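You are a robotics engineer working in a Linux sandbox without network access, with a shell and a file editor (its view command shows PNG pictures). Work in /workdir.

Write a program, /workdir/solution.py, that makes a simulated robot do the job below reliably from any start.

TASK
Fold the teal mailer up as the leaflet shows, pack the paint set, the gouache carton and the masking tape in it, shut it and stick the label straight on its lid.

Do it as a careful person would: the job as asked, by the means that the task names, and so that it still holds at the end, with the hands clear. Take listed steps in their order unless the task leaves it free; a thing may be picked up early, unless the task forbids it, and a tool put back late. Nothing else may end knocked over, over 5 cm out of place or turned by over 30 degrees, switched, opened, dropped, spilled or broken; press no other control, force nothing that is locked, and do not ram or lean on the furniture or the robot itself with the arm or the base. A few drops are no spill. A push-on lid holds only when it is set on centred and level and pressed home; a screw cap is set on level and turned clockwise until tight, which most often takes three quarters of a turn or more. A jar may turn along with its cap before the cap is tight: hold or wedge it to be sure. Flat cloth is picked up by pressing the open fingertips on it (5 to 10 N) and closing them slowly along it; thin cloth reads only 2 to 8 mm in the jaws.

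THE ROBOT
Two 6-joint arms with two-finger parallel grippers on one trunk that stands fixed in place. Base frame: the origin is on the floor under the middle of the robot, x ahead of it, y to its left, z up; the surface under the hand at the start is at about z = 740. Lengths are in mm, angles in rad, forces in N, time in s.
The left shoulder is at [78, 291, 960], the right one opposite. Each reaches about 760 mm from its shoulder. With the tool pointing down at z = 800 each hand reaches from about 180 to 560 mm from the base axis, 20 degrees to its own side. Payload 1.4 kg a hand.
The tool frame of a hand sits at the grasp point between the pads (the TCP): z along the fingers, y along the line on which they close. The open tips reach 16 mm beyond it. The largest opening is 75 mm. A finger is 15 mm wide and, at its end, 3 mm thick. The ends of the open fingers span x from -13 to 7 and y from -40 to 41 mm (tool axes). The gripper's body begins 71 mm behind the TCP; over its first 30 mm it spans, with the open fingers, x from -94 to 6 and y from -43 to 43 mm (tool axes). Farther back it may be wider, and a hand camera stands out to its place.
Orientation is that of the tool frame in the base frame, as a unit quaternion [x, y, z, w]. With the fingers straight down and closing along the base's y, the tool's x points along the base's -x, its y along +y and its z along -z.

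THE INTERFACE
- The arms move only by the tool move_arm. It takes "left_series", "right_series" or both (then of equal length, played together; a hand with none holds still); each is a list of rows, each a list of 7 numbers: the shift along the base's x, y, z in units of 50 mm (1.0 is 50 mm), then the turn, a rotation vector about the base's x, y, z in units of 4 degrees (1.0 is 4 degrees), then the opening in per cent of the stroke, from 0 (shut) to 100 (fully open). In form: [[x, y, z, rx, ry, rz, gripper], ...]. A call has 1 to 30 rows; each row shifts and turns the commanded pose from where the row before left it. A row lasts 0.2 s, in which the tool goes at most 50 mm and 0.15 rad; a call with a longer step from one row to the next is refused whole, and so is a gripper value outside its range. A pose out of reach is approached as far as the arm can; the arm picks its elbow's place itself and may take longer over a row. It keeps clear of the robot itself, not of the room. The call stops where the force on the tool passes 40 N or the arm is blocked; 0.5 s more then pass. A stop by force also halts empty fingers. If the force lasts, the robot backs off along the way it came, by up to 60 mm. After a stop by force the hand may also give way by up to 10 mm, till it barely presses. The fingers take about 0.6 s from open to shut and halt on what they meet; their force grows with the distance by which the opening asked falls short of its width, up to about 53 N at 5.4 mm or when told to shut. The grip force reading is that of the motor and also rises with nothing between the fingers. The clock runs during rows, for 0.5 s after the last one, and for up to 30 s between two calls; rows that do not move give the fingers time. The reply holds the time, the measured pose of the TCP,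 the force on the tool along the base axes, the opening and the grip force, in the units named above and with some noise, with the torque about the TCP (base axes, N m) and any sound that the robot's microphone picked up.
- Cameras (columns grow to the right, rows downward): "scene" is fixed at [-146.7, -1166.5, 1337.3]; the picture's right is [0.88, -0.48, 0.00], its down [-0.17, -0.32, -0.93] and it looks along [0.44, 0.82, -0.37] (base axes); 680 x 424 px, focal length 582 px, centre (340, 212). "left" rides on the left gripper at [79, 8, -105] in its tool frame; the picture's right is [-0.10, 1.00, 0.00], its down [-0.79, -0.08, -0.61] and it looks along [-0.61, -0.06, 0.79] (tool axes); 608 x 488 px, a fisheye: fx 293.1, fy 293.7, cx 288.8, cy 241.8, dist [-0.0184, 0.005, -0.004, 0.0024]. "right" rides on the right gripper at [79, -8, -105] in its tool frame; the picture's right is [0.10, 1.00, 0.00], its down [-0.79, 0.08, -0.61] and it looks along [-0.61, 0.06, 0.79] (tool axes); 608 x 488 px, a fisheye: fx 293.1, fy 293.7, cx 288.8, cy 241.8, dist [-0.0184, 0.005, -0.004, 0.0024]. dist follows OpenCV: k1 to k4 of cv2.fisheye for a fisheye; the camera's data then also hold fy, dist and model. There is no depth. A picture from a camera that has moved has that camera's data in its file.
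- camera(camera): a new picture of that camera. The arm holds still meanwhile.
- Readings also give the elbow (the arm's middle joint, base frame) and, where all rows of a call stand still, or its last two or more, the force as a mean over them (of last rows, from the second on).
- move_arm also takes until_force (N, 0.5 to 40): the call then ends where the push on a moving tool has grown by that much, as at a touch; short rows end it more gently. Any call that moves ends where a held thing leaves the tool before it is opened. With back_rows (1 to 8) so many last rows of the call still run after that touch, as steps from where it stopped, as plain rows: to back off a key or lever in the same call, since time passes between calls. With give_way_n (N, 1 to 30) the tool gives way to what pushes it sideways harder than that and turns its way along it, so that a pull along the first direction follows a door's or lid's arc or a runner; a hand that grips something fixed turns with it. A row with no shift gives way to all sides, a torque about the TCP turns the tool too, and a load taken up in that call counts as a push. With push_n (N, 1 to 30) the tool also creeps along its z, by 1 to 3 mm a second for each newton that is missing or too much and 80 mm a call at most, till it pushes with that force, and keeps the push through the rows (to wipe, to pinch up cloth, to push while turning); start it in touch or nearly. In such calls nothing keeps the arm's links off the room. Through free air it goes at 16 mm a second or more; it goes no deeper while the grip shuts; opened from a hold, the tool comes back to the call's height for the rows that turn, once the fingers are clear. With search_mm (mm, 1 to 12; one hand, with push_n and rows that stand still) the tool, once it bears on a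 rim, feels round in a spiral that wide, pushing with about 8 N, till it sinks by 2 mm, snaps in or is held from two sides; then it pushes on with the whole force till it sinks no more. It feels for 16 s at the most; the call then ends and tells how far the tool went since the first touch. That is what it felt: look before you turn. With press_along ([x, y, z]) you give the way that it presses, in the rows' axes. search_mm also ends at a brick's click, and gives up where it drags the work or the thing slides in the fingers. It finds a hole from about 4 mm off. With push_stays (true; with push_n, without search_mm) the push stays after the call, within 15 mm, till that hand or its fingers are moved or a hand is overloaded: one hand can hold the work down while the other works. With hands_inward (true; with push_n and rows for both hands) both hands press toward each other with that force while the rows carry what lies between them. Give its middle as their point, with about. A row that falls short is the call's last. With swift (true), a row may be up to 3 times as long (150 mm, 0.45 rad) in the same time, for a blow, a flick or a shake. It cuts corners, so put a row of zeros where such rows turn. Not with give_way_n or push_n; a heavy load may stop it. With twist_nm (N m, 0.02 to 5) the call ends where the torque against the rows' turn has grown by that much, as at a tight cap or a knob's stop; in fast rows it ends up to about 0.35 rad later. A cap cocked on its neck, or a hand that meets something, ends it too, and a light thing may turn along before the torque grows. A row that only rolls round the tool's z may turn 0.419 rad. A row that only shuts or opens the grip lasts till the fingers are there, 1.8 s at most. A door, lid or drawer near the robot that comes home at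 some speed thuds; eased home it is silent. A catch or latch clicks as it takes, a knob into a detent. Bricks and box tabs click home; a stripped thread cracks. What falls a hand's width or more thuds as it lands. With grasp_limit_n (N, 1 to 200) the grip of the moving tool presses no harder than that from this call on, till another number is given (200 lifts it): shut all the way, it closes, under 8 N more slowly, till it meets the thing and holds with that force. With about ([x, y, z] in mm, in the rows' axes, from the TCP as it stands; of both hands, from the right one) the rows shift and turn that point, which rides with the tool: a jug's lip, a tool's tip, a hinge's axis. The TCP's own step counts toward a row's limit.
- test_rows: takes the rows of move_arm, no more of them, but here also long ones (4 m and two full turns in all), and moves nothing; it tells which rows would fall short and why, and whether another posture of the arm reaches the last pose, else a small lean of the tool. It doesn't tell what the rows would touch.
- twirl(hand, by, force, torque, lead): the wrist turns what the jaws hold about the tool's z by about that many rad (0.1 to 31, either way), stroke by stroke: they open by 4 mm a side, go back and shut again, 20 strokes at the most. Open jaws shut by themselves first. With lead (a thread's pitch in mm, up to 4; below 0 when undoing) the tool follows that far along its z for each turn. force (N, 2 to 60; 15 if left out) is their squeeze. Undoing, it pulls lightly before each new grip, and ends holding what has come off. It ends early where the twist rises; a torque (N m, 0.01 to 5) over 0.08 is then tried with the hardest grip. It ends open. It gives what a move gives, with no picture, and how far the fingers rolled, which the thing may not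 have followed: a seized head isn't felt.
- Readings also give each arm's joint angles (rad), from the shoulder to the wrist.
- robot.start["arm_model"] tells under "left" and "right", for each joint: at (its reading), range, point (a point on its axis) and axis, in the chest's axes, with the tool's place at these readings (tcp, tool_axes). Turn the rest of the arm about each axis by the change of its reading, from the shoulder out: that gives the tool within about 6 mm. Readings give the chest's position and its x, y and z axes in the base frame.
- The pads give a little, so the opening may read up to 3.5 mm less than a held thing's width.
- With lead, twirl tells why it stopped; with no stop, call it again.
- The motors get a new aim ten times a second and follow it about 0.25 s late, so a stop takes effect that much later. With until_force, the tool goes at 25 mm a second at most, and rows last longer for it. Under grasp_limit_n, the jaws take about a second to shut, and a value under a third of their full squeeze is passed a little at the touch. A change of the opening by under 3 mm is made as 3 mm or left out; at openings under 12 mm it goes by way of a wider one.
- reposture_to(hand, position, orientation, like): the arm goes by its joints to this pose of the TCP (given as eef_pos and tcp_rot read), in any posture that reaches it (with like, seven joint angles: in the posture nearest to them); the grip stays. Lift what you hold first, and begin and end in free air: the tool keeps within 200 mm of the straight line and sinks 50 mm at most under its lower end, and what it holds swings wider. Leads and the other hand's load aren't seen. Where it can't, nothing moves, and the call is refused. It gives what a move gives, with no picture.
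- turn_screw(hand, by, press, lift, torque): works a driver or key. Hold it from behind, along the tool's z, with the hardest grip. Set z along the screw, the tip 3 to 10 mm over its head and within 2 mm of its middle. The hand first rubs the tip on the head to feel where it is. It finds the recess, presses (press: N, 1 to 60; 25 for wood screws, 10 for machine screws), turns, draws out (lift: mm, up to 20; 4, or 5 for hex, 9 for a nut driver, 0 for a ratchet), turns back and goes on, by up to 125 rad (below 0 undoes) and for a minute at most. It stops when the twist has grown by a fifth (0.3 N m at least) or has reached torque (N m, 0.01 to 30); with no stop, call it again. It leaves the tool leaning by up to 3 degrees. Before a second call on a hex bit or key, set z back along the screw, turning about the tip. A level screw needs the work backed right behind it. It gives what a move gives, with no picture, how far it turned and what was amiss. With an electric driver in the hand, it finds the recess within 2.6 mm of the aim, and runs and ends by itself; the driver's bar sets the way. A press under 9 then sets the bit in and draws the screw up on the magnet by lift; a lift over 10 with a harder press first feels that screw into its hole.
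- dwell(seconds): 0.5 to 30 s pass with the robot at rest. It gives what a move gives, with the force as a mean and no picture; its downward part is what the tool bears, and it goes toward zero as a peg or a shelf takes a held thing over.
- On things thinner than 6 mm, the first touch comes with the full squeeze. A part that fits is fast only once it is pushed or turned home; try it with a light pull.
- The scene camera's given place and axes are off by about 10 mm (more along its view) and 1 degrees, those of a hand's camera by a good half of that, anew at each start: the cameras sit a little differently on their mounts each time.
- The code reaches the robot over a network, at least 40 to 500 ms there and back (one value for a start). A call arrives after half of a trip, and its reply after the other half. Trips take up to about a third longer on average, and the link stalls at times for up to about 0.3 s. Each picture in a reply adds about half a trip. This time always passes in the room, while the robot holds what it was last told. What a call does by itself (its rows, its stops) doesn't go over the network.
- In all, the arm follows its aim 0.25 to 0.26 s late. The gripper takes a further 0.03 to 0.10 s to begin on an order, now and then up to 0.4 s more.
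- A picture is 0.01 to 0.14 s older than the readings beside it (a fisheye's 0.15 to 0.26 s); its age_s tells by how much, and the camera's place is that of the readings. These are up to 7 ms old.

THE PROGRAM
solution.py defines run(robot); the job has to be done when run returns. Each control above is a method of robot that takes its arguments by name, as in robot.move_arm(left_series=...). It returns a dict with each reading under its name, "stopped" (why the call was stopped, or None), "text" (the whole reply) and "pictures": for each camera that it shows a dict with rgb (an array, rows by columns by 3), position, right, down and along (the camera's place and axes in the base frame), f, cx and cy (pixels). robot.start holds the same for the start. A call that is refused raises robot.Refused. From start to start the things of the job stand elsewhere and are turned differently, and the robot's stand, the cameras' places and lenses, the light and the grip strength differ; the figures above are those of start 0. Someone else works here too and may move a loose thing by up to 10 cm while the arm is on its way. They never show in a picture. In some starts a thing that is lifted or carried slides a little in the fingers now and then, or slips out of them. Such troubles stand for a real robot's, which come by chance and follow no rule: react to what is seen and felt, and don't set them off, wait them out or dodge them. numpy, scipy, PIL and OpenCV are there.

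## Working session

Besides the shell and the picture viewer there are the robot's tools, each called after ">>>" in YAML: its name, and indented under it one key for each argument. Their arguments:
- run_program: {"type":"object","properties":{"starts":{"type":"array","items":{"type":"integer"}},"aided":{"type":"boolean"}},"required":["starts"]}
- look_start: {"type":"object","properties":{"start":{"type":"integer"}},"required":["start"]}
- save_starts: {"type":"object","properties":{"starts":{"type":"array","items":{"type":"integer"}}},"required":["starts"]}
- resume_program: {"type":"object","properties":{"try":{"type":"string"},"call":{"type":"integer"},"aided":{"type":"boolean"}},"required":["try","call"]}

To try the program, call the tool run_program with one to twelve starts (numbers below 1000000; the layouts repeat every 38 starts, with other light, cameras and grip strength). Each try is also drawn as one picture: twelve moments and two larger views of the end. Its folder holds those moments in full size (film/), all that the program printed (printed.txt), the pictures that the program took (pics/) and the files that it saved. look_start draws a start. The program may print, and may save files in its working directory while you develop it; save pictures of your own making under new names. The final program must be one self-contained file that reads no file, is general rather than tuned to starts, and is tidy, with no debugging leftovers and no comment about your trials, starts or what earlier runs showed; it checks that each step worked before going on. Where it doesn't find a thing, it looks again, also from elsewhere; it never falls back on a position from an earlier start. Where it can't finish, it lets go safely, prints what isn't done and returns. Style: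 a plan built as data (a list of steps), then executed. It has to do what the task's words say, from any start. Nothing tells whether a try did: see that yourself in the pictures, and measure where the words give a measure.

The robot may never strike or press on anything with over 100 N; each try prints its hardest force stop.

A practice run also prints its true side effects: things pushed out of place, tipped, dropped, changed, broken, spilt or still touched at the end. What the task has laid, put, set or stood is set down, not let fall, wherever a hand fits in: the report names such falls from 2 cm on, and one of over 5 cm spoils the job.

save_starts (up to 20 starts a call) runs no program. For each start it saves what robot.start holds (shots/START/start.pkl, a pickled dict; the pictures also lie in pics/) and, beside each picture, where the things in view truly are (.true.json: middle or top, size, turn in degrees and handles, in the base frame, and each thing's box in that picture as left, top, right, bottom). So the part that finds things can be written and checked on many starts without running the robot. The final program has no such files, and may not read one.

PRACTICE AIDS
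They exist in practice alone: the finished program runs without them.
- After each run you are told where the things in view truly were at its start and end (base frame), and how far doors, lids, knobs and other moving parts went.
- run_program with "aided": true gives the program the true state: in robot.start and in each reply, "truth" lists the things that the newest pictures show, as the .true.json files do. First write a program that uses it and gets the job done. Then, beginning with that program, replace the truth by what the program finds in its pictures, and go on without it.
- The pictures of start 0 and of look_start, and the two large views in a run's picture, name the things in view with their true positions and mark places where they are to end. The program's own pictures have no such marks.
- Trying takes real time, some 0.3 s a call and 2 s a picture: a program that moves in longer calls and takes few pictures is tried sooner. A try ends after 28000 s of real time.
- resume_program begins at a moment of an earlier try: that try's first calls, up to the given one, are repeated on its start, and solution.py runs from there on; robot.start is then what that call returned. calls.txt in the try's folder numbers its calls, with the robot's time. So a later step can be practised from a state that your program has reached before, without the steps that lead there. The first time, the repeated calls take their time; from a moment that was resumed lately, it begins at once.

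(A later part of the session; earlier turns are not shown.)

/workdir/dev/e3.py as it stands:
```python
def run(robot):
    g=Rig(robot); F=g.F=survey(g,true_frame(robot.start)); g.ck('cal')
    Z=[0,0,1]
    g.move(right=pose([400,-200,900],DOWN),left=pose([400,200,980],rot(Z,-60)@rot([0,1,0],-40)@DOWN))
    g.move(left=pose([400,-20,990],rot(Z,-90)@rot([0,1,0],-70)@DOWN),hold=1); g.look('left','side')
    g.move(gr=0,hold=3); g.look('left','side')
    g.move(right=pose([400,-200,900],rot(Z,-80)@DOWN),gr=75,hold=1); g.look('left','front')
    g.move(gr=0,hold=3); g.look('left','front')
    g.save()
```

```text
truly, at the end (base frame, mm): label middle [399.0, 4.0, 796.0], turned -83.0 degrees; teal mailer left wall top middle [386.0, 92.0, 797.0], turned to 82.1 degrees (shut 90.0, open 0.0); teal mailer left outer wall middle [386.0, 95.0, 769.0], turned to 89.5 degrees (shut 90.0, open 0.0); teal mailer right wall top middle [407.0, -88.0, 797.0], turned to 81.4 degrees (shut 90.0, open 0.0); label feeder middle [532.0, -343.0, 777.0], turned -74.0 degrees; teal mailer left inner wall middle [387.0, 88.0, 770.0], turned to 97.1 degrees (shut 90.0, open 0.0); teal mailer left lid wing middle [387.0, 84.0, 774.0], turned to 88.9 degrees (shut 90.0, open 0.0); teal mailer right outer wall middle [407.0, -91.0, 769.0], turned to 89.6 degrees (shut 90.0, open 0.0); teal mailer right inner wall middle [407.0, -84.0, 771.0], turned to 97.8 degrees (shut 90.0, open 0.0); teal mailer right lid wing middle [406.0, -80.0, 774.0], turned to 88.9 degrees (shut 90.0, open 0.0); sienna watercolour pan middle [343.0, -608.0, 752.0], turned -91.0 degrees; lime watercolour pan middle [407.0, -607.0, 752.0], turned -84.0 degrees; teal mailer front wall middle [340.0, -5.0, 769.0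], turned to 89.3 degrees (shut 90.0, open 0.0); teal mailer tuck flap middle [343.0, -4.0, 768.0], turned to 88.3 degrees (shut 90.0, open 0.0); teal mailer lid middle [397.0, 2.0, 794.0], turned to 91.2 degrees (shut 90.0, open 0.0); rose watercolour pan middle [343.0, -654.0, 752.0], turned -90.0 degrees
truly, parts that move: teal mailer right outer wall turns from 90 (shut) to 0 (open) degrees: -0 at the start, -1.3 to 90.5 on the way, 89.6 at the end; teal mailer back wall turns from 90 (shut) to 0 (open) degrees: -0 at the start, -0 to 140.1 on the way, 91.2 at the end; teal mailer right wall top turns from 90 (shut) to 0 (open) degrees: 0 at the start, -0.2 to 99.1 on the way, 81.4 at the end; teal mailer right back ear turns from 90 (shut) to 0 (open) degrees: 0 at the start, -11.3 to 158.2 on the way, 89.5 at the end; teal mailer front wall turns from 90 (shut) to 0 (open) degrees: 0 at the start, 0 to 160.8 on the way, 89.3 at the end; teal mailer right front ear turns from 90 (shut) to 0 (open) degrees: -0 at the start, -77.3 to 172 on the way, 89.5 at the end; teal mailer right inner wall turns from 90 (shut) to 0 (open) degrees: 0 at the start, 0 to 109.7 on the way, 97.8 at the end; teal mailer right lid wing turns from 90 (shut) to 0 (open) degrees: 0 at the start, 0 to 153.5 on the way, 88.9 at the end
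0@0 1@41 2@54x2 3@78x2 4@108 6@143 7@182 8@195 9@214 10@233 12@281 14@313 15@325 16@348 17@371 18@399 20@418 22@433 24@450 25@486 END 535 t1151 Or=90 ba=91 Tr=81 BEr=90 fr=89 FEr=90 Ir=98 Wr=89 li=91 Ol=90 FEl=90 Tl=82 Il=97 BEl=90 Wl=89 fl=88 @=(397,2,741,-83,0) paint=-26,-10,-2,z13,t0 gouac=3,40,0,z14,t0 maski=42,-10,-13,z12,t0 label=-2,2,0,z56,t2

start 386: the program ran to its end; ended at 1275 s after 583 calls; force stops 0; side effects: none; picture: runs/156_start386/film.png
truly, at the start (base frame, mm): teal mailer middle [464.0, -103.0, 741.0], turned -171.0 degrees; paint set middle [593.0, 133.0, 750.0], turned 83.0 degrees; teal mailer inside top [464.0, -107.0, 743.0], turned -171.0 degrees; gouache carton middle [443.0, 156.0, 751.0], turned -153.0 degrees; masking tape middle [561.0, 317.0, 749.0], turned -164.0 degrees; label middle [486.0, -448.0, 815.0], turned -98.0 degrees; teal mailer right back ear middle [363.0, -203.0, 741.0], turned to 0.0 degrees (shut 90.0, open 0.0); teal mailer right outer wall middle [344.0, -122.0, 741.0], turned to -0.0 degrees (shut 90.0, open 0.0); teal mailer right wall top middle [314.0, -127.0, 741.0], turned to 0.0 degrees (shut 90.0, open 0.0); teal mailer right inner wall middle [284.0, -131.0, 741.0], turned to 0.0 degrees (shut 90.0, open 0.0); teal mailer right lid wing middle [389.0, -285.0, 741.0], turned to 0.0 degrees (shut 90.0, open 0.0); teal mailer back wall middle [477.0, -186.0, 741.0], turned to -0.0 degrees (shut 90.0, open 0.0); teal mailer right front ear middle [338.0, -39.0, 741.0], turned to -0.0 degrees (shut 90.0, open 0.0); teal mailer lid middle [489.0, -268.0, 741.0], turned to -0.0 degrees (shut 90.0, open 0.0); teal mailer front wall middle [451.0, -20.0, 741.0], turned to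 0.0 degrees (shut 90.0, open 0.0); teal mailer tuck flap middle [502.0, -345.0, 741.0], turned to -0.0 degrees (shut 90.0, open 0.0)
truly, at the end (base frame, mm): label middle [402.0, -5.0, 796.0], turned -82.0 degrees; teal mailer left wall top middle [389.0, 85.0, 797.0], turned to 83.1 degrees (shut 90.0, open 0.0); teal mailer right wall top middle [414.0, -93.0, 797.0], turned to 80.4 degrees (shut 90.0, open 0.0); teal mailer left outer wall middle [389.0, 89.0, 769.0], turned to 89.5 degrees (shut 90.0, open 0.0); teal mailer right outer wall middle [415.0, -97.0, 769.0], turned to 89.6 degrees (shut 90.0, open 0.0); teal mailer right inner wall middle [414.0, -89.0, 771.0], turned to 98.7 degrees (shut 90.0, open 0.0); teal mailer left inner wall middle [390.0, 82.0, 770.0], turned to 96.1 degrees (shut 90.0, open 0.0); teal mailer left lid wing middle [391.0, 78.0, 774.0], turned to 88.9 degrees (shut 90.0, open 0.0); label feeder middle [536.0, -455.0, 777.0], turned -98.0 degrees; teal mailer front wall middle [346.0, -12.0, 769.0], turned to 89.3 degrees (shut 90.0, open 0.0); teal mailer lid middle [402.0, -4.0, 794.0], turned to 91.3 degrees (shut 90.0, open 0.0)
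truly, parts that move: teal mailer right back ear turns from 90 (shut) to 0 (open) degrees: 0 at the start, -3.3 to 159.4 on the way, 89.5 at the end; teal mailer right outer wall turns from 90 (shut) to 0 (open) degrees: -0 at the start, -0.5 to 90.5 on the way, 89.6 at the end; teal mailer right wall top turns from 90 (shut) to 0 (open) degrees: 0 at the start, 0 to 98.9 on the way, 80.4 at the end; teal mailer right inner wall turns from 90 (shut) to 0 (open) degrees: 0 at the start, 0 to 110.2 on the way, 98.7 at the end; teal mailer right lid wing turns from 90 (shut) to 0 (open) degrees: 0 at the start, 0 to 160.3 on the way, 88.9 at the end; teal mailer back wall turns from 90 (shut) to 0 (open) degrees: -0 at the start, -0 to 136.2 on the way, 91.1 at the end; teal mailer right front ear turns from 90 (shut) to 0 (open) degrees: -0 at the start, -77.3 to 172 on the way, 89.5 at the end; teal mailer lid turns from 90 (shut) to 0 (open) degrees: -0 at the start, -62.1 to 91.3 on the way, 91.3 at the end
0@0 1@41 2@54x2 3@78x3 raise the front wall: the pad slid off the edge
4@124x2 6@180 7@216 8@229 9@248 10@267 11@321 12@331 14@362 15@374 16@397 17@420 18@448 20@467 22@482 24@497 25@535 END 583 t1275 BEr=90 Or=90 Tr=80 Ir=99 Wr=89 ba=91 FEr=90 li=91 fr=89 fl=88 FEl=90 Ol=90 BEl=90 Tl=83 Il=96 Wl=89 @=(402,-4,741,-82,0) paint=-32,-9,0,z13,t0 gouac=-0,40,0,z14,t0 maski=38,-7,16,z12,t0 label=1,-0,0,z56,t2

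start 387: the program ran to its end; ended at 1089 s after 531 calls; force stops 0; side effects: none; picture: runs/156_start387/film.png
truly, at the start (base frame, mm): teal mailer middle [384.0, -132.0, 741.0], turned -3.0 degrees; paint set middle [526.0, 389.0, 750.0], turned 35.0 degrees; teal mailer inside top [384.0, -128.0, 743.0], turned -3.0 degrees; gouache carton middle [268.0, 199.0, 751.0], turned -84.0 degrees; masking tape middle [342.0, 341.0, 749.0], turned -139.0 degrees; label middle [330.0, -360.0, 815.0], turned -68.0 degrees; teal mailer left outer wall middle [263.0, -124.0, 741.0], turned to -0.0 degrees (shut 90.0, open 0.0); teal mailer left wall top middle [232.0, -122.0, 741.0], turned to -0.0 degrees (shut 90.0, open 0.0); teal mailer left front ear middle [264.0, -207.0, 741.0], turned to -0.0 degrees (shut 90.0, open 0.0); teal mailer left back ear middle [274.0, -42.0, 741.0], turned to 0.0 degrees (shut 90.0, open 0.0); teal mailer front wall middle [379.0, -215.0, 741.0], turned to 0.0 degrees (shut 90.0, open 0.0); teal mailer left inner wall middle [202.0, -120.0, 741.0], turned to -0.0 degrees (shut 90.0, open 0.0); teal mailer back wall middle [389.0, -48.0, 741.0], turned to -0.0 degrees (shut 90.0, open 0.0); teal mailer left lid wing middle [292.0, 42.0, 741.0], turned to 0.0 degrees (shut 90.0, open 0.0); teal mailer tuck flap middle [399.0, 113.0, 741.0], turned to -0.0 degrees (shut 90.0, open 0.0); teal mailer lid middle [394.0, 35.0, 741.0], turned to -0.0 degrees (shut 90.0, open 0.0)
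truly, at the end (base frame, mm): label middle [400.0, 2.0, 796.0], turned -83.0 degrees; label feeder middle [376.0, -341.0, 777.0], turned -68.0 degrees; teal mailer left wall top middle [390.0, 91.0, 797.0], turned to 81.1 degrees (shut 90.0, open 0.0); teal mailer right wall top middle [411.0, -89.0, 797.0], turned to 82.0 degrees (shut 90.0, open 0.0); teal mailer left outer wall middle [389.0, 94.0, 769.0], turned to 89.6 degrees (shut 90.0, open 0.0); teal mailer left inner wall middle [390.0, 87.0, 771.0], turned to 98.0 degrees (shut 90.0, open 0.0); teal mailer left lid wing middle [391.0, 83.0, 774.0], turned to 88.9 degrees (shut 90.0, open 0.0); teal mailer right outer wall middle [411.0, -92.0, 769.0], turned to 89.5 degrees (shut 90.0, open 0.0); teal mailer right inner wall middle [410.0, -85.0, 770.0], turned to 97.2 degrees (shut 90.0, open 0.0); teal mailer front wall middle [344.0, -6.0, 769.0], turned to 89.3 degrees (shut 90.0, open 0.0); teal mailer tuck flap middle [347.0, -5.0, 768.0], turned to 88.3 degrees (shut 90.0, open 0.0); teal mailer lid middle [401.0, 1.0, 794.0], turned to 91.2 degrees (shut 90.0, open 0.0); sienna watercolour pan middle [343.0, -658.0, 752.0], turned -91.0 degrees; lime watercolour pan middle [407.0, -657.0, 752.0], turned -84.0 degrees; teal mailer back wall middle [456.0, 7.0, 769.0], turned to 91.2 degrees (shut 90.0, open 0.0); rose watercolour pan middle [343.0, -704.0, 752.0], turned -90.0 degrees
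truly, parts that move: teal mailer left outer wall turns from 90 (shut) to 0 (open) degrees: -0 at the start, -0.5 to 90.5 on the way, 89.6 at the end; teal mailer left wall top turns from 90 (shut) to 0 (open) degrees: -0 at the start, -0 to 99.2 on the way, 81.1 at the end; teal mailer left front ear turns from 90 (shut) to 0 (open) degrees: -0 at the start, -77 to 172 on the way, 89.5 at the end; teal mailer left back ear turns from 90 (shut) to 0 (open) degrees: 0 at the start, -9.6 to 171.9 on the way, 89.5 at the end; teal mailer front wall turns from 90 (shut) to 0 (open) degrees: 0 at the start, 0 to 160.7 on the way, 89.3 at the end; teal mailer left inner wall turns from 90 (shut) to 0 (open) degrees: -0 at the start, -0 to 106.5 on the way, 98 at the end; teal mailer back wall turns from 90 (shut) to 0 (open) degrees: -0 at the start, -0 to 139.3 on the way, 91.2 at the end; teal mailer left lid wing turns from 90 (shut) to 0 (open) degrees: 0 at the start, 0 to 157.1 on the way, 88.9 at the end
0@0 1@41 2@54x2 3@78 4@98 6@133 7@172 8@185 9@204 10@223 12@277 14@314 15@326 16@349 17@372 18@400 20@419 22@434 24@449 25@485 END 531 t1089 Ol=90 Tl=81 FEl=90 BEl=90 fr=89 Il=98 ba=91 Wl=89 fl=88 li=91 Wr=89 BEr=90 Or=90 Tr=82 FEr=90 Ir=97 @=(400,1,741,-83,0) paint=-36,-10,0,z13,t0 gouac=-3,40,0,z14,t0 maski=38,-10,69,z12,t0 label=-1,0,0,z56,t2

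start 389: the program ran to its end; ended at 1424 s after 591 calls; force stops 0; side effects: none; picture: runs/156_start389/film.png
truly, at the start (base frame, mm): teal mailer middle [319.0, 6.0, 741.0], turned -124.0 degrees; paint set middle [285.0, 323.0, 750.0], turned -120.0 degrees; teal mailer inside top [322.0, 4.0, 743.0], turned -124.0 degrees; gouache carton middle [407.0, 407.0, 751.0], turned -86.0 degrees; masking tape middle [498.0, 362.0, 749.0], turned -79.0 degrees; label middle [312.0, -317.0, 815.0], turned -113.0 degrees; teal mailer right outer wall middle [250.0, -94.0, 741.0], turned to -0.0 degrees (shut 90.0, open 0.0); teal mailer right front ear middle [186.0, -42.0, 741.0], turned to -0.0 degrees (shut 90.0, open 0.0); teal mailer front wall middle [250.0, 53.0, 741.0], turned to 0.0 degrees (shut 90.0, open 0.0); teal mailer right wall top middle [233.0, -119.0, 741.0], turned to 0.0 degrees (shut 90.0, open 0.0); teal mailer right inner wall middle [216.0, -144.0, 741.0], turned to 0.0 degrees (shut 90.0, open 0.0); teal mailer right back ear middle [322.0, -135.0, 741.0], turned to 0.0 degrees (shut 90.0, open 0.0); teal mailer back wall middle [388.0, -41.0, 741.0], turned to -0.0 degrees (shut 90.0, open 0.0); teal mailer left front ear middle [315.0, 148.0, 741.0], turned to -0.0 degrees (shut 90.0, open 0.0); teal mailer left outer wall middle [387.0, 106.0, 741.0], turned to -0.0 degrees (shut 90.0, open 0.0); teal mailer right lid wing middle [399.0, -173.0, 741.0], turned to 0.0 degrees (shut 90.0, open 0.0)
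truly, at the end (base frame, mm): label middle [387.0, 7.0, 796.0], turned -89.0 degrees; label feeder middle [358.0, -337.0, 777.0], turned -112.0 degrees; teal mailer left wall top middle [384.0, 96.0, 797.0], turned to 83.6 degrees (shut 90.0, open 0.0); teal mailer right wall top middle [391.0, -84.0, 797.0], turned to 82.5 degrees (shut 90.0, open 0.0); teal mailer left outer wall middle [383.0, 99.0, 769.0], turned to 89.5 degrees (shut 90.0, open 0.0); teal mailer right outer wall middle [391.0, -88.0, 769.0], turned to 89.5 degrees (shut 90.0, open 0.0); teal mailer left inner wall middle [384.0, 92.0, 770.0], turned to 95.6 degrees (shut 90.0, open 0.0); teal mailer right inner wall middle [391.0, -81.0, 770.0], turned to 96.7 degrees (shut 90.0, open 0.0); teal mailer left lid wing middle [384.0, 88.0, 774.0], turned to 88.9 degrees (shut 90.0, open 0.0); teal mailer right lid wing middle [391.0, -77.0, 774.0], turned to 88.9 degrees (shut 90.0, open 0.0); teal mailer front wall middle [331.0, 3.0, 769.0], turned to 89.3 degrees (shut 90.0, open 0.0); teal mailer tuck flap middle [334.0, 4.0, 768.0], turned to 89.0 degrees (shut 90.0, open 0.0); teal mailer lid middle [388.0, 6.0, 794.0], turned to 91.1 degrees (shut 90.0, open 0.0); sienna watercolour pan middle [293.0, -658.0, 752.0], turned -91.0 degrees; lime watercolour pan middle [357.0, -657.0, 752.0], turned -84.0 degrees; teal mailer back wall middle [443.0, 8.0, 769.0], turned to 91.2 degrees (shut 90.0, open 0.0)
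truly, parts that move: teal mailer right outer wall turns from 90 (shut) to 0 (open) degrees: -0 at the start, -0.6 to 90.5 on the way, 89.5 at the end; teal mailer right front ear turns from 90 (shut) to 0 (open) degrees: -0 at the start, -78.6 to 172 on the way, 89.5 at the end; teal mailer front wall turns from 90 (shut) to 0 (open) degrees: 0 at the start, 0 to 161.1 on the way, 89.3 at the end; teal mailer right wall top turns from 90 (shut) to 0 (open) degrees: 0 at the start, 0 to 99 on the way, 82.5 at the end; teal mailer right inner wall turns from 90 (shut) to 0 (open) degrees: 0 at the start, 0 to 108.8 on the way, 96.7 at the end; teal mailer right back ear turns from 90 (shut) to 0 (open) degrees: 0 at the start, -11.1 to 160.1 on the way, 89.5 at the end; teal mailer back wall turns from 90 (shut) to 0 (open) degrees: -0 at the start, -0 to 140 on the way, 91.2 at the end; teal mailer left front ear turns from 90 (shut) to 0 (open) degrees: -0 at the start, -78.6 to 172 on the way, 89.5 at the end
0@0 1@41 2@54 3@66x2 raise the front wall: the pad slid off the edge
4@99x2 6@157 7@195 8@208 9@227 10@246 12@288 14@325 15@337 16@360 17@383 18@410 pack the paint set: stopped in row 9 (left hand): the held thing left the tool; the commanded pose is now the measured one
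20@430x2 pack the masking tape: stopped in row 15 (left hand): the held thing left the tool; the commanded pose is now the measured one
22@465x2 24@500 25@542 END 591 t1423 Or=90 FEr=90 fr=89 Tr=82 Ir=97 BEr=90 ba=91 FEl=90 Ol=90 Wr=89 li=91 Tl=84 Il=96 BEl=90 Wl=89 fl=89 @=(387,6,741,-88,0) paint=-36,-10,2,z13,t0 gouac=-1,41,1,z14,t0 maski=40,-7,41,z12,t0 label=-1,0,-1,z56,t2

start 393: the program ran to its end; ended at 1089 s after 531 calls; force stops 0; side effects: none; picture: runs/156_start393/film.png
truly, at the start (base frame, mm): teal mailer middle [388.0, -88.0, 741.0], turned -87.0 degrees; paint set middle [575.0, 148.0, 750.0], turned 70.0 degrees; teal mailer inside top [392.0, -88.0, 743.0], turned -87.0 degrees; gouache carton middle [302.0, 332.0, 751.0], turned -3.0 degrees; masking tape middle [435.0, 272.0, 749.0], turned -115.0 degrees; label middle [301.0, -432.0, 815.0], turned -77.0 degrees; teal mailer front wall middle [304.0, -93.0, 741.0], turned to 0.0 degrees (shut 90.0, open 0.0); teal mailer right front ear middle [311.0, -207.0, 741.0], turned to -0.0 degrees (shut 90.0, open 0.0); teal mailer right outer wall middle [394.0, -209.0, 741.0], turned to -0.0 degrees (shut 90.0, open 0.0); teal mailer right wall top middle [396.0, -240.0, 741.0], turned to 0.0 degrees (shut 90.0, open 0.0); teal mailer right inner wall middle [398.0, -270.0, 741.0], turned to 0.0 degrees (shut 90.0, open 0.0); teal mailer left front ear middle [299.0, 22.0, 741.0], turned to -0.0 degrees (shut 90.0, open 0.0); teal mailer back wall middle [472.0, -84.0, 741.0], turned to -0.0 degrees (shut 90.0, open 0.0); teal mailer right back ear middle [477.0, -199.0, 741.0], turned to 0.0 degrees (shut 90.0, open 0.0); teal mailer left outer wall middle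 [381.0, 32.0, 741.0], turned to -0.0 degrees (shut 90.0, open 0.0); teal mailer left wall top middle [380.0, 63.0, 741.0], turned to 0.0 degrees (shut 90.0, open 0.0)
truly, at the end (base frame, mm): label middle [397.0, -10.0, 796.0], turned -84.0 degrees; label feeder middle [349.0, -421.0, 777.0], turned -77.0 degrees; teal mailer right wall top middle [403.0, -101.0, 797.0], turned to 82.7 degrees (shut 90.0, open 0.0); teal mailer left wall top middle [386.0, 78.0, 797.0], turned to 83.0 degrees (shut 90.0, open 0.0); teal mailer right outer wall middle [404.0, -104.0, 769.0], turned to 89.5 degrees (shut 90.0, open 0.0); teal mailer left outer wall middle [386.0, 82.0, 769.0], turned to 89.5 degrees (shut 90.0, open 0.0); teal mailer right inner wall middle [403.0, -97.0, 770.0], turned to 96.5 degrees (shut 90.0, open 0.0); teal mailer right lid wing middle [403.0, -93.0, 774.0], turned to 88.9 degrees (shut 90.0, open 0.0); teal mailer left inner wall middle [387.0, 75.0, 770.0], turned to 96.2 degrees (shut 90.0, open 0.0); teal mailer left lid wing middle [387.0, 71.0, 774.0], turned to 88.9 degrees (shut 90.0, open 0.0); teal mailer front wall middle [338.0, -17.0, 769.0], turned to 89.4 degrees (shut 90.0, open 0.0); teal mailer tuck flap middle [341.0, -16.0, 768.0], turned to 88.2 degrees (shut 90.0, open 0.0); teal mailer lid middle [395.0, -11.0, 794.0], turned to 91.3 degrees (shut 90.0, open 0.0); sienna watercolour pan middle [343.0, -658.0, 752.0], turned -91.0 degrees; lime watercolour pan middle [407.0, -657.0, 752.0], turned -84.0 degrees; teal mailer back wall middle [451.0, -6.0, 769.0], turned to 91.1 degrees (shut 90.0, open 0.0)
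truly, parts that move: teal mailer front wall turns from 90 (shut) to 0 (open) degrees: 0 at the start, 0 to 160.8 on the way, 89.4 at the end; teal mailer right front ear turns from 90 (shut) to 0 (open) degrees: -0 at the start, -77.7 to 172 on the way, 89.5 at the end; teal mailer right outer wall turns from 90 (shut) to 0 (open) degrees: -0 at the start, -1.3 to 90.5 on the way, 89.5 at the end; teal mailer right wall top turns from 90 (shut) to 0 (open) degrees: 0 at the start, -0.4 to 99.2 on the way, 82.7 at the end; teal mailer right inner wall turns from 90 (shut) to 0 (open) degrees: 0 at the start, -0.3 to 98.3 on the way, 96.5 at the end; teal mailer left front ear turns from 90 (shut) to 0 (open) degrees: -0 at the start, -77.7 to 172 on the way, 89.5 at the end; teal mailer back wall turns from 90 (shut) to 0 (open) degrees: -0 at the start, -0 to 138.2 on the way, 91.1 at the end; teal mailer right back ear turns from 90 (shut) to 0 (open) degrees: 0 at the start, -7.3 to 160.5 on the way, 89.5 at the end
0@0 1@41 2@54x3 3@90 4@110 6@146 7@183 8@196 9@215 10@234 12@278 14@310 15@322 16@345 17@368 18@396 20@415 22@430 24@445 25@483 END 531 t1089 fr=89 FEr=90 Or=90 Tr=83 Ir=96 FEl=90 ba=91 BEr=90 Ol=90 Tl=83 Wr=89 Il=96 BEl=90 Wl=89 li=91 fl=88 @=(395,-11,741,-85,0) paint=-35,-9,2,z13,t0 gouac=-7,40,0,z14,t0 maski=34,-9,-77,z12,t0 label=-1,2,1,z56,t2

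start 395: the program ran to its end; ended at 1129 s after 549 calls; force stops 1, the hardest at 40 N; side effects: none; picture: runs/156_start395/film.png
truly, at the start (base frame, mm): teal mailer middle [427.0, -109.0, 741.0], turned -76.0 degrees; paint set middle [312.0, 165.0, 750.0], turned -163.0 degrees; teal mailer inside top [431.0, -108.0, 743.0], turned -76.0 degrees; gouache carton middle [480.0, 156.0, 751.0], turned -40.0 degrees; masking tape middle [583.0, 140.0, 749.0], turned -175.0 degrees; label middle [428.0, -431.0, 815.0], turned -77.0 degrees; teal mailer front wall middle [346.0, -129.0, 741.0], turned to 0.0 degrees (shut 90.0, open 0.0); teal mailer right front ear middle [375.0, -240.0, 741.0], turned to -0.0 degrees (shut 90.0, open 0.0); teal mailer left front ear middle [320.0, -18.0, 741.0], turned to -0.0 degrees (shut 90.0, open 0.0); teal mailer right outer wall middle [457.0, -227.0, 741.0], turned to -0.0 degrees (shut 90.0, open 0.0); teal mailer left outer wall middle [398.0, 8.0, 741.0], turned to -0.0 degrees (shut 90.0, open 0.0); teal mailer right wall top middle [464.0, -257.0, 741.0], turned to 0.0 degrees (shut 90.0, open 0.0); teal mailer left wall top middle [391.0, 38.0, 741.0], turned to 0.0 degrees (shut 90.0, open 0.0); teal mailer back wall middle [509.0, -89.0, 741.0], turned to -0.0 degrees (shut 90.0, open 0.0); teal mailer right inner wall middle [471.0, -286.0, 741.0], turned to 0.0 degrees (shut 90.0, open 0.0); teal mailer left inner wall middle [384.0, 68.0, 741.0], turned to 0.0 degrees (shut 90.0, open 0.0)
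truly, at the end (base frame, mm): label middle [398.0, 2.0, 796.0], turned -85.0 degrees; label feeder middle [477.0, -420.0, 777.0], turned -77.0 degrees; teal mailer left wall top middle [389.0, 89.0, 797.0], turned to 85.0 degrees (shut 90.0, open 0.0); teal mailer right wall top middle [407.0, -91.0, 797.0], turned to 81.4 degrees (shut 90.0, open 0.0); teal mailer left outer wall middle [388.0, 92.0, 769.0], turned to 89.5 degrees (shut 90.0, open 0.0); teal mailer right outer wall middle [407.0, -94.0, 769.0], turned to 89.6 degrees (shut 90.0, open 0.0); teal mailer left inner wall middle [389.0, 85.0, 770.0], turned to 94.2 degrees (shut 90.0, open 0.0); teal mailer right inner wall middle [406.0, -87.0, 771.0], turned to 97.8 degrees (shut 90.0, open 0.0); teal mailer left lid wing middle [390.0, 81.0, 774.0], turned to 88.9 degrees (shut 90.0, open 0.0); teal mailer right lid wing middle [406.0, -83.0, 774.0], turned to 88.9 degrees (shut 90.0, open 0.0); teal mailer front wall middle [341.0, -7.0, 769.0], turned to 89.3 degrees (shut 90.0, open 0.0); teal mailer tuck flap middle [344.0, -6.0, 768.0], turned to 88.5 degrees (shut 90.0, open 0.0); teal mailer lid middle [398.0, -1.0, 794.0], turned to 91.1 degrees (shut 90.0, open 0.0)
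truly, parts that move: teal mailer front wall turns from 90 (shut) to 0 (open) degrees: 0 at the start, 0 to 161.1 on the way, 89.3 at the end; teal mailer right front ear turns from 90 (shut) to 0 (open) degrees: -0 at the start, -78.6 to 172 on the way, 89.5 at the end; teal mailer left front ear turns from 90 (shut) to 0 (open) degrees: -0 at the start, -78.6 to 172 on the way, 89.5 at the end; teal mailer right outer wall turns from 90 (shut) to 0 (open) degrees: -0 at the start, -1.5 to 90.5 on the way, 89.6 at the end; teal mailer left outer wall turns from 90 (shut) to 0 (open) degrees: -0 at the start, -0.7 to 90.5 on the way, 89.5 at the end; teal mailer right wall top turns from 90 (shut) to 0 (open) degrees: 0 at the start, -0.8 to 99.2 on the way, 81.4 at the end; teal mailer left wall top turns from 90 (shut) to 0 (open) degrees: 0 at the start, -0.1 to 99.2 on the way, 85 at the end; teal mailer back wall turns from 90 (shut) to 0 (open) degrees: -0 at the start, -0 to 136.9 on the way, 91.2 at the end
0@0 1@41 2@54x3 3@90 4@109 raise the back wall: stopped in row 4 (right hand): the force on the tool passed its limit at 40 N (the readings are from after the stop); the commanded pose is now the measured one
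6@144x2 7@197 8@210 9@229 10@248 12@301 14@333 15@345 16@368 17@391 18@419 20@438 22@453 24@468 25@503 END 549 t1129 fr=89 FEr=90 FEl=90 Or=90 Ol=90 Tr=81 Tl=85 ba=91 Ir=98 Il=94 BEr=90 BEl=90 Wl=89 li=91 fl=88 Wr=89 @=(398,-1,741,-84,0) paint=-31,-10,-1,z13,t0 gouac=-2,39,0,z14,t0 maski=38,-11,-23,z12,t0 label=-3,0,-1,z56,t2

start 396: the program ran to its end; ended at 1413 s after 569 calls; force stops 0; side effects: none; picture: runs/156_start396/film.png
truly, at the start (base frame, mm): teal mailer middle [471.0, -19.0, 741.0], turned -116.0 degrees; paint set middle [502.0, 371.0, 750.0], turned 42.0 degrees; teal mailer inside top [474.0, -20.0, 743.0], turned -116.0 degrees; gouache carton middle [622.0, 231.0, 751.0], turned -58.0 degrees; masking tape middle [371.0, 413.0, 749.0], turned -160.0 degrees; label middle [517.0, -345.0, 815.0], turned -63.0 degrees; teal mailer right front ear middle [346.0, -85.0, 741.0], turned to -0.0 degrees (shut 90.0, open 0.0); teal mailer front wall middle [396.0, 18.0, 741.0], turned to 0.0 degrees (shut 90.0, open 0.0); teal mailer right wall top middle [403.0, -155.0, 741.0], turned to 0.0 degrees (shut 90.0, open 0.0); teal mailer right outer wall middle [417.0, -127.0, 741.0], turned to -0.0 degrees (shut 90.0, open 0.0); teal mailer right inner wall middle [390.0, -182.0, 741.0], turned to 0.0 degrees (shut 90.0, open 0.0); teal mailer right back ear middle [494.0, -158.0, 741.0], turned to 0.0 degrees (shut 90.0, open 0.0); teal mailer left front ear middle [447.0, 121.0, 741.0], turned to -0.0 degrees (shut 90.0, open 0.0); teal mailer back wall middle [546.0, -56.0, 741.0], turned to -0.0 degrees (shut 90.0, open 0.0); teal mailer left outer wall middle [524.0, 90.0, 741.0], turned to -0.0 degrees (shut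 90.0, open 0.0); teal mailer right lid wing middle [576.0, -184.0, 741.0], turned to 0.0 degrees (shut 90.0, open 0.0)
truly, at the end (base frame, mm): label middle [404.0, -4.0, 796.0], turned -80.0 degrees; teal mailer left wall top middle [381.0, 86.0, 797.0], turned to 80.7 degrees (shut 90.0, open 0.0); teal mailer left outer wall middle [380.0, 89.0, 769.0], turned to 89.6 degrees (shut 90.0, open 0.0); teal mailer left inner wall middle [382.0, 82.0, 771.0], turned to 98.4 degrees (shut 90.0, open 0.0); teal mailer left lid wing middle [383.0, 79.0, 774.0], turned to 88.9 degrees (shut 90.0, open 0.0); teal mailer right wall top middle [422.0, -90.0, 797.0], turned to 82.2 degrees (shut 90.0, open 0.0); teal mailer right outer wall middle [423.0, -93.0, 769.0], turned to 89.5 degrees (shut 90.0, open 0.0); teal mailer right inner wall middle [421.0, -86.0, 770.0], turned to 97.0 degrees (shut 90.0, open 0.0); teal mailer right lid wing middle [420.0, -82.0, 774.0], turned to 88.9 degrees (shut 90.0, open 0.0); label feeder middle [562.0, -323.0, 777.0], turned -63.0 degrees; teal mailer front wall middle [346.0, -15.0, 769.0], turned to 89.3 degrees (shut 90.0, open 0.0); teal mailer tuck flap middle [349.0, -14.0, 768.0], turned to 88.4 degrees (shut 90.0, open 0.0); sienna watercolour pan middle [443.0, -608.0, 752.0], turned -91.0 degrees; teal mailer lid middle [402.0, -2.0, 794.0], turned to 91.2 degrees (shut 90.0, open 0.0); teal mailer back wall middle [456.0, 11.0, 769.0], turned to 91.1 degrees (shut 90.0, open 0.0); lime watercolour pan middle [507.0, -607.0, 752.0], turned -84.0 degrees
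truly, parts that move: teal mailer right front ear turns from 90 (shut) to 0 (open) degrees: -0 at the start, -77.9 to 172 on the way, 89.5 at the end; teal mailer front wall turns from 90 (shut) to 0 (open) degrees: 0 at the start, 0 to 160.8 on the way, 89.3 at the end; teal mailer right wall top turns from 90 (shut) to 0 (open) degrees: 0 at the start, -0.1 to 99 on the way, 82.2 at the end; teal mailer right outer wall turns from 90 (shut) to 0 (open) degrees: -0 at the start, -1 to 90.5 on the way, 89.5 at the end; teal mailer right inner wall turns from 90 (shut) to 0 (open) degrees: 0 at the start, 0 to 109.8 on the way, 97 at the end; teal mailer right back ear turns from 90 (shut) to 0 (open) degrees: 0 at the start, -3.5 to 157.7 on the way, 89.5 at the end; teal mailer left front ear turns from 90 (shut) to 0 (open) degrees: -0 at the start, -77.9 to 172 on the way, 89.5 at the end; teal mailer back wall turns from 90 (shut) to 0 (open) degrees: -0 at the start, -0 to 136.3 on the way, 91.1 at the end
0@0 1@41 2@54 3@66x3 4@104 6@139 7@176 8@189 9@208 10@227 11@280 12@290 14@326 15@338 16@361 17@384 18@412 pack the paint set: stopped in row 14 (left hand): the held thing left the tool; the commanded pose is now the measured one
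20@431x2 22@468 24@483 25@520 END 569 t1413 FEr=90 fr=89 Tr=82 Or=90 Ir=97 BEr=90 FEl=90 ba=91 Ol=90 Wr=89 Tl=81 Il=98 BEl=90 li=91 Wl=89 fl=88 @=(401,-2,741,-77,0) paint=-33,-11,0,z13,t0 gouac=-4,41,0,z14,t0 maski=39,-11,21,z12,t0 label=3,2,-3,z56,t2
```

```bash
cd /workdir/v3 && ls; grep LAB ../runs/156_start384/trace.txt | head -40; wc -l [cde][0-9].py
```

```text
aside.py
c1.py
c2.py
c3.py
c4.py
d.sh
d1.py
d2.py
dbg.py
dry.py
drypatch.py
e1.py
e2.py
e3.py
ed.py
f.sh
m.sh
off.py
p.py
room.py
t.sh
u.sh
w.sh
x1.py
x2.py
   # LAB 6,2,-8 true 8,5,-5,z87,t41
   # LAB -3,-2,-0 true -1,3,4,z87,t40
   # LAB -2,-2,0 true 1,4,4,z87,t40
   # LAB 5,4,0 true 4,7,1,z65,t1
   # LAB 5,4,1 true 4,7,0,z69,t7
  165 c1.py
  344 c2.py
  254 c3.py
   51 c4.py
   89 d1.py
  151 d2.py
  140 e1.py
  531 e2.py
  304 e3.py
 2029 total
```

```bash
cd /workdir/v3 && cat e3.py
```

```text
# ---------------------------------------------------------------- packing and shutting

PLACES = {'gouache carton': (1, 0), 'paint set': (-27, -12), 'masking tape': (43, -12)}


def in_tray(job, thing):
    """Where in the mailer's frame one of the goods lies, if it lies in the tray."""
    p = apply(inv(job.mailer.frame), thing.frame[:3, 3])
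    return p if (np.abs(p[:2]) < [85, 56]).all() else None


def is_packed(job, name):
    """Looks whether one of the goods lies in the tray."""
    thing = job.goods[name]
    if in_tray(job, thing) is not None and not any(spy(job, thing, job.sight(arm, 'lid'), BOARD) for arm in job.rig.arms[::-1]):
        search(job, job.rig.left, [thing])
    return in_tray(job, thing) is not None


def pack(job, name):
    """Sets one of the goods in the tray; the carton is then pushed up to the back wall."""
    thing, (_, hand) = job.goods[name], job.hands(1)
    job.stand_by(job.rig.right)
    grip = pick(job, thing, PACKING_GRIPS)
    R, porch = aim(0, grip[0], 180), np.array([-230, -20, 48])
    hand.work_with(TIP)
    hand.go(porch, R, back=0)
    job.sight(job.rig.right, 'lid')
    put(job, thing, job.mailer.frame @ pose([*PLACES[name], BOARD]), grip, 74, 7)
    if name == 'gouache carton':
        R = turn(X, 12) @ aim(0, 12, 180)
        hand.go(np.array([0, -24, 80]), R, back=0, grip=0)
        hand.move(([0, -24, 12], R), step=12)
        hand.move(([0, 22, 12], R), step=5, rest=2)
        hand.move(([0, -22, 14], R), ([0, -22, 90], R), step=12)
    hand.go(porch + 60 * Z, R, back=0)


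def astray(job, name):
    """The shift that takes a packed thing from under a wing, or the carton out of the others' way; zero if none is needed."""
    thing = job.goods[name]
    p = in_tray(job, thing)
    if p is None:
        return ZERO
    beyond, before = abs(p[0]) + thing.size[0] / 2 - 69, (41 - p[1]) * (name == 'gouache carton')
    return np.array([-np.sign(p[0]) * beyond * (beyond > 8), before * (before > 7), 0])


def settle(job, name):
    """Drags a packed thing by its top to where it is out of the way."""
    thing, (_, hand), shift, R = job.goods[name], job.hands(1), astray(job, name), turn(X, 12) @ aim(0, 12, 180)
    p = np.r_[in_tray(job, thing)[:2], BOARD + thing.size[2]] - 19 * X * thing.round
    hand.press(p, R, -3 * Z)
    hand.move((p + shift, R, 2 * unit(shift) - 4 * Z), step=3, rest=2)
    hand.move((p + shift, R), (p + shift + 80 * Z, R), step=12)
    job.stand_by(hand.arm)
    is_packed(job, name)


def is_shut(job):
    job.sight(job.rig.right, 'lid')
    return job.mailer.angles['lid'] > 86


def on_lid(angle, r=None, force=0):
    """A fingertip on the lid's outer face, for the hand that comes from -x."""
    r = r or np.interp(angle, [-35, 0, 60], [101, 94, 70])
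    p, n, _ = spot('lid', {'back': 90, 'lid': angle}, r, np.interp(angle, [-30, 30], [-30, -20]))
    R = turn(X, np.interp(angle, [-30, 20], [12, 0])) @ aim(0, np.interp(angle, [-30, 60], [42, 38]), 180)
    return p - n * np.interp(angle, [-35, 0, 50, 80], [13, 7, 3, 0]), R, n * force


def keep_up(stops, forces):
    """Takes hands to stops {hand: (place, tool axes, normal)}, pushing harder while they trail; gives how far one still does.

    A push toward the mailer's front is turned downward, for it would slide the tray.
    """
    for _ in range(4):
        ways = {hand.arm: hand.way((p, R, forces[hand]))[hand.arm] for hand, (p, R, _) in stops.items()}
        next(iter(stops)).rig.move(ways, step=5, rest=1)
        lags = {hand: p - hand.tip() for hand, (p, _, _) in stops.items()}
        for hand, lag in lags.items():
            more = 0.7 * np.linalg.solve(hand.axes().T @ hand.arm.give() @ hand.axes(), lag)
            force = capped(forces[hand] + capped(more, 2), 8)
            forces[hand] = force + (Y - Z) * max(0, min(0.3 * force[2], -0.5) - force[1])
        worst = max(lags[hand] @ normal for hand, (_, _, normal) in stops.items())
        if worst < 2:
            break
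    return worst


def tuck_flap(job, hand, helper):
    """One hand brings the lid down while the other steers the flap in behind the front wall."""
    R, forces = turn(X, 35) @ aim(0, 30, 180), {hand: -Z, helper: ZERO}

    def tucking(lid, flap, r):
        p, n, _ = spot('flap', {'back': 90, 'lid': lid, 'flap': flap}, r, 10)
        return {hand: on_lid(lid, 70, 1), helper: (p - 3 * n, R, n)}

    helper.go(np.array([10, -72, 42]), R, 110, grip=0)
    helper.move(([10, -62, 42], R), step=5, rest=1)
    hand.move(*[on_lid(angle, force=1) for angle in np.linspace(min(job.mailer.angles['lid'], 40), 40, 7)], step=12)
    for angle in 48, 56:
        keep_up({hand: on_lid(angle, 70, 1)}, forces)
    hand.wait(2)
    helper.move(([10, -80, 46], R), ([10, -80, 100], R), step=10)
    for stop in (58, 90, 30), (60, 110, 30), (65, 115, 29), (70, 112, 26), (75, 107, 20):
        if keep_up(tucking(*stop), forces) > 12:
            hand.move(on_lid(40, 75), step=6)
            raise Trouble('the flap is caught')
    helper.move((helper.goal()[0] + [0, -25, 8], R))
    helper.withdraw(50)


def shut_lid(job):
    """The right hand presses the lid home; the flap is tucked in first, unless it is in already."""
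    (_, hand), (_, helper), angles = job.hands(-1), job.hands(1), job.mailer.angles
    job.stand_by(helper.arm)
    p, axes, _ = on_lid(min(angles['lid'], 45))
    hand.go(p + 14 * Y, axes, 200, back=70, grip=0)
    if angles['lid'] < 69:
        tuck_flap(job, hand, helper)
    for force, seconds in (3, 0.4), (7, 0.4), (12, 5):
        hand.move(on_lid(90, 80, force), step=4, rest=round(seconds * 5))
    hand.move(*[on_lid(angle, 80) for angle in (90, 80, 65, 50)], step=6)
    hand.withdraw(60)
    job.stand_by(helper.arm)
    angles.update(back=91, lid=90, flap=89)


# ---------------------------------------------------------------- the label

LID_TOP = 56.5
LABEL_DROOP = np.array([-3.5, -1, 0])       # how far the held label seems to be displaced, because it bends


def on_tab(bend, slant, side):
    """The pinch on one corner of the label's free end, bent up by an angle; also the way along that corner."""
    along = turn(X, -bend) @ Y
    z = bearing(90 + slant)
    x = side * np.cross(Z, z)
    return np.array([side * 26, -11, 0]) - 12 * along, turn(X, -bend) @ np.c_[x, np.cross(z, x), z], along


def best_pinch(job):
    """The bend, the slant and the corner (1 right, -1 left) that suit the right arm at the feeder and at the lid."""
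    def merit(bend, slant, side):
        poses = []
        for frame, angle, twist in (job.label.frame, bend, 12), (shifted(job.mailer.frame, Z * LID_TOP), 33, 0):
            p, R, along = on_tab(angle, slant, side)
            hand = Hand(job.rig, job.rig.right, Place(frame))
            poses += [hand.pose(p - along * back, turn(along, -side * twist) @ R) for back in (0, 30)]
        room = min(*map(off_trunk, poses), 15)
        return min(job.rig.right.leeway(*poses), 0.25) + room / 200 - bend / 250 - abs(slant - 30) / 800 + side / 15

    options = [(bend, slant, 1) for bend in (28, 36, 44) for slant in (0, 10, 20, 35, 45)] + [(36, -20, -1), (36, -8, -1)]
    return max(options, key=lambda option: merit(*option))


def peel_label(job):
    """Pinches one corner of the label and twists it till the label comes off; gives the slant and the corner."""
    rig, arm, label = job.rig, job.rig.right, job.label
    d, arm.grip = label.frame[:3, 3] - shoulder(arm), 0
    tilt = np.interp(norm(d[:2]), [330, 520], [0, 25])
    rig.cross(arm, pose(label.frame[:3, 3] + [30 - 1.6 * tilt, -55, 105 + tilt], aim(heading(d), 8 + tilt, 180)), 200)
    if not spy(job, label, rig.look(arm)):
        search(job, arm, [label])
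    (bend, slant, side), hand = best_pinch(job), Hand(rig, arm, Place(label.frame))
    p, R, along = on_tab(bend, slant, side)
    hand.go(p - along * 35, turn(along, -side * 9) @ R, 110, back=0, grip=44)
    for twist in 9, 13, 17, 21:
        twisted = turn(along, -side * twist) @ R
        hand.move((p, twisted), step=8, rest=2)
        hand.move((p, twisted), grip=0, rest=6, grasp_limit_n=200)
        too_deep = arm.width > 2
        if not too_deep:
            hand.move((p + 26 * Z, twisted), step=6, rest=2)
            if hand.tip()[2] > p[2] + 19:
                hand.move((p + 60 * Z, R), step=8, rest=1)
                return slant, side
            hand.move((p, twisted), step=8)
        hand.move((p, twisted), grip=min(arm.width + 20, OPEN), rest=3)
        p = p - 8 * along * too_deep
    raise Trouble('the label does not come off')


def is_labelled(job):
    """Looks whether the label is on the lid."""
    picture = job.sight(job.rig.left)
    frame = find_thing(picture, job.label, LID_TOP, lambda x, y: norm(job.mailer.frame[:2, 3] - [x, y]) < 50)
    return frame is not None


def label_error(job, side, slope):
    """The level motion that would let the held label, once flat, lie straight in the middle of the lid."""
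    picture, tip = job.rig.look(job.rig.left), apply(job.rig.right.now(), TIP)
    job.mailer.locate(picture, ())
    shown = np.array([(-40, -33, 0), (-40, 33, 0), (40, 33, 0), (40, -24, 0), (20, -33, 0)]) * [side, 1, 1]
    expected = pose(tip, job.mailer.frame[:3, :3] @ turn(X, -slope)) @ pose(-on_tab(0, 0, side)[0])
    fits = [fit_outline(picture, hull, shown, expected, (15, 15, 0, 6, 6, 15)) for hull in patches(picture, 'white')]
    seen, _ = min(fits + [(expected, 5)], key=lambda fit: fit[1] + 9 * (not agree(fit[0], expected, 35, 35)))
    flat = on_table(*tip[:2], heading(seen[:3, 0] + np.cross(seen[:3, 1], Z))) @ pose(apply(inv(seen), tip) * [-1, -1, 0])
    return job.mailer.frame @ pose(LABEL_DROOP) @ inv(flat)


def stick_label(job):
    """The right hand lays the label on the lid and sets it straight; the left one looks on and then presses it down."""
    rig, (_, helper), bend, low = job.rig, job.hands(1), 33, 13
    slant, side = job.label_grip = job.label_grip or peel_label(job)
    job.sight(rig.left, 'lid')
    lid = Place(shifted(job.mailer.frame, Z * LID_TOP))
    hand, upright = Hand(rig, rig.right, lid), aim(11 * (side - 1), 35, 180)
    pinch, R = on_tab(0, slant, side)[0], on_tab(bend, slant, side)[1]

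    def at(slope, up):
        return pinch + [0, 40 * (1 - cos(slope)), 56 * sin(slope) + up], R

    def press(x, y, force, hop):
        """Hops over the lid, which may spring up meanwhile, and presses on one place."""
        here, there = helper.goal()[0], np.array([x, y, LID_TOP + 3])
        helper.move((here, upright), *[([*p[:2], max(p[2], LID_TOP + hop)], upright) for p in (here, there)],
                    (there + 12 * Z, upright), (there, upright, -Z), (there, upright, -force * Z), step=12, rest=3)

    def straighten(slope, up, slack, tries):
        for _ in range(tries):
            error = label_error(job, side, slope)
            if agree(error @ lid.frame, lid.frame, slack, slack / 2):
                break
            lid.frame = error @ lid.frame
            hand.move(at(slope + 6, up + 2), at(slope, up), step=3, rest=1)

    hand.go(*at(bend, 27), 140, back=0)
    helper.go(np.array([10 * side - 75, 7 - 17 * side, 185]), lean(0, 0), back=0, grip=0)
    straighten(bend, 27, 2.5, 3)
    hand.move(at(bend, 14), at(bend, 8), at(22, 6), at(low, 3), step=3, rest=1)
    straighten(low, 3, 4, 2)
    helper.go(np.array([-50, 18, 110]), upright, back=0)
    for x, y in (-24 * side, 18), (0, 22):
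        press(x, y, 6, 20)
    p, job.label_grip = hand.goal()[0], None
    hand.move((p + 2 * Z, R), grip=10, rest=4)
    hand.move((p + 2 * Z - 48 * R[:, 2], R), step=4)
    hand.move((p - 70 * R[:, 2] + 70 * X, R))
    job.park(hand.arm)
    for x, y, force in (0, -20, 8), (26, 20, 6), (26, -20, 6), (0, 0, 6), (-26, 20, 6), (-26, -20, 6), (0, -30, 12):
        press(x, y, force, 45)
    helper.withdraw(60)


# ---------------------------------------------------------------- the plan

Step = namedtuple('Step', 'words done act args tries vital', defaults=((), 3, True))

PLAN = [
    Step('calibrate the arms', lambda job: job.calibrated, calibrate, tries=2),
    Step('look round', lambda job: job.room is not None, look_round, tries=2),
    Step('set the goods out of the way', lambda job: not in_the_way(job), set_aside, tries=7),
    Step('lay the blank sideways', lambda job: is_at(job, 'sideways'), carry_blank, tries=12),
    Step('raise the front wall', front_stands, raise_front, tries=5),
    Step('crease the front wall till it stands straight', lambda job: front_stands(job, 85), raise_front, tries=2, vital=False),
    Step('raise the back wall', back_stands, raise_back, tries=5),
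    Step('turn the mailer to face the robot', lambda job: is_at(job, 'facing'), turn_to_face),
    Step('fold the right ears in', ears_in, fold_ears, [1]),
    Step('fold the left ears in', ears_in, fold_ears, [-1]),
    Step('raise and roll the right wall', wall_rolled, roll_wall, [1]),
    Step('click the right wall home', lambda job, side: job.rig.clicks > 0, latch_wall, [1]),
    Step('raise and roll the left wall', wall_rolled, roll_wall, [-1]),
    Step('click the left wall home', lambda job, side: job.rig.clicks > 0, latch_wall, [-1]),
    Step('bring the tray to the middle', lambda job: is_at(job, 'closing'), move_tray),
    Step('fold the right wing', wing_in, fold_wing, [1]),
    Step('fold the left wing', wing_in, fold_wing, [-1]),
    Step('fold the tuck flap', flap_folded, fold_flap),
    *[step for name in PLACES for step in (
        Step(f'pack the {name}', is_packed, pack, [name], tries=5),
        Step(f'settle the {name}', lambda job, name: not astray(job, name).any(), settle, [name], tries=2, vital=False))],
    Step('shut the lid', is_shut, shut_lid, tries=4),
    Step('stick the label on', is_labelled, stick_label, tries=3),
    Step('see that the lid stays shut', is_shut, shut_lid),
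]


def carry_out(job, step):
    """Acts till a step is seen to be done, or its tries are used up."""
    for tries_left in range(step.tries, -1, -1):
        try:
            if step.done(job, *step.args):
                return True
            if tries_left:
                step.act(job, *step.args)
        except (Trouble, job.rig.robot.Refused, ValueError) as trouble:
            print(f'{step.words}: {trouble}')
            job.let_go()
    return False


def run(robot):
    job = Job(robot)
    for k, step in enumerate(PLAN):
        if not carry_out(job, step) and step.vital:
            print('Not done:', '; '.join(step.words for step in PLAN[k:]))
            break
    job.let_go()
```

```bash
cd /workdir/v3 && cat [cde][0-9].py > ../solution.py && cd .. && python -c "import solution; print(len(solution.PLAN))" && grep -nE "truth|pickle|open\(|imwrite|\.save|print\(" solution.py; python -m pyflakes solution.py 2>&1 | head; ls runs | sed 's/.*start//' | sort -n | uniq | tail -3; cp -r v3 v3_run156
```

```text
27
2018:            print(f'{step.words}: {trouble}')
2027:            print('Not done:', '; '.join(step.words for step in PLAN[k:]))
python3.13: No module named pyflakes
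393
395
396
```

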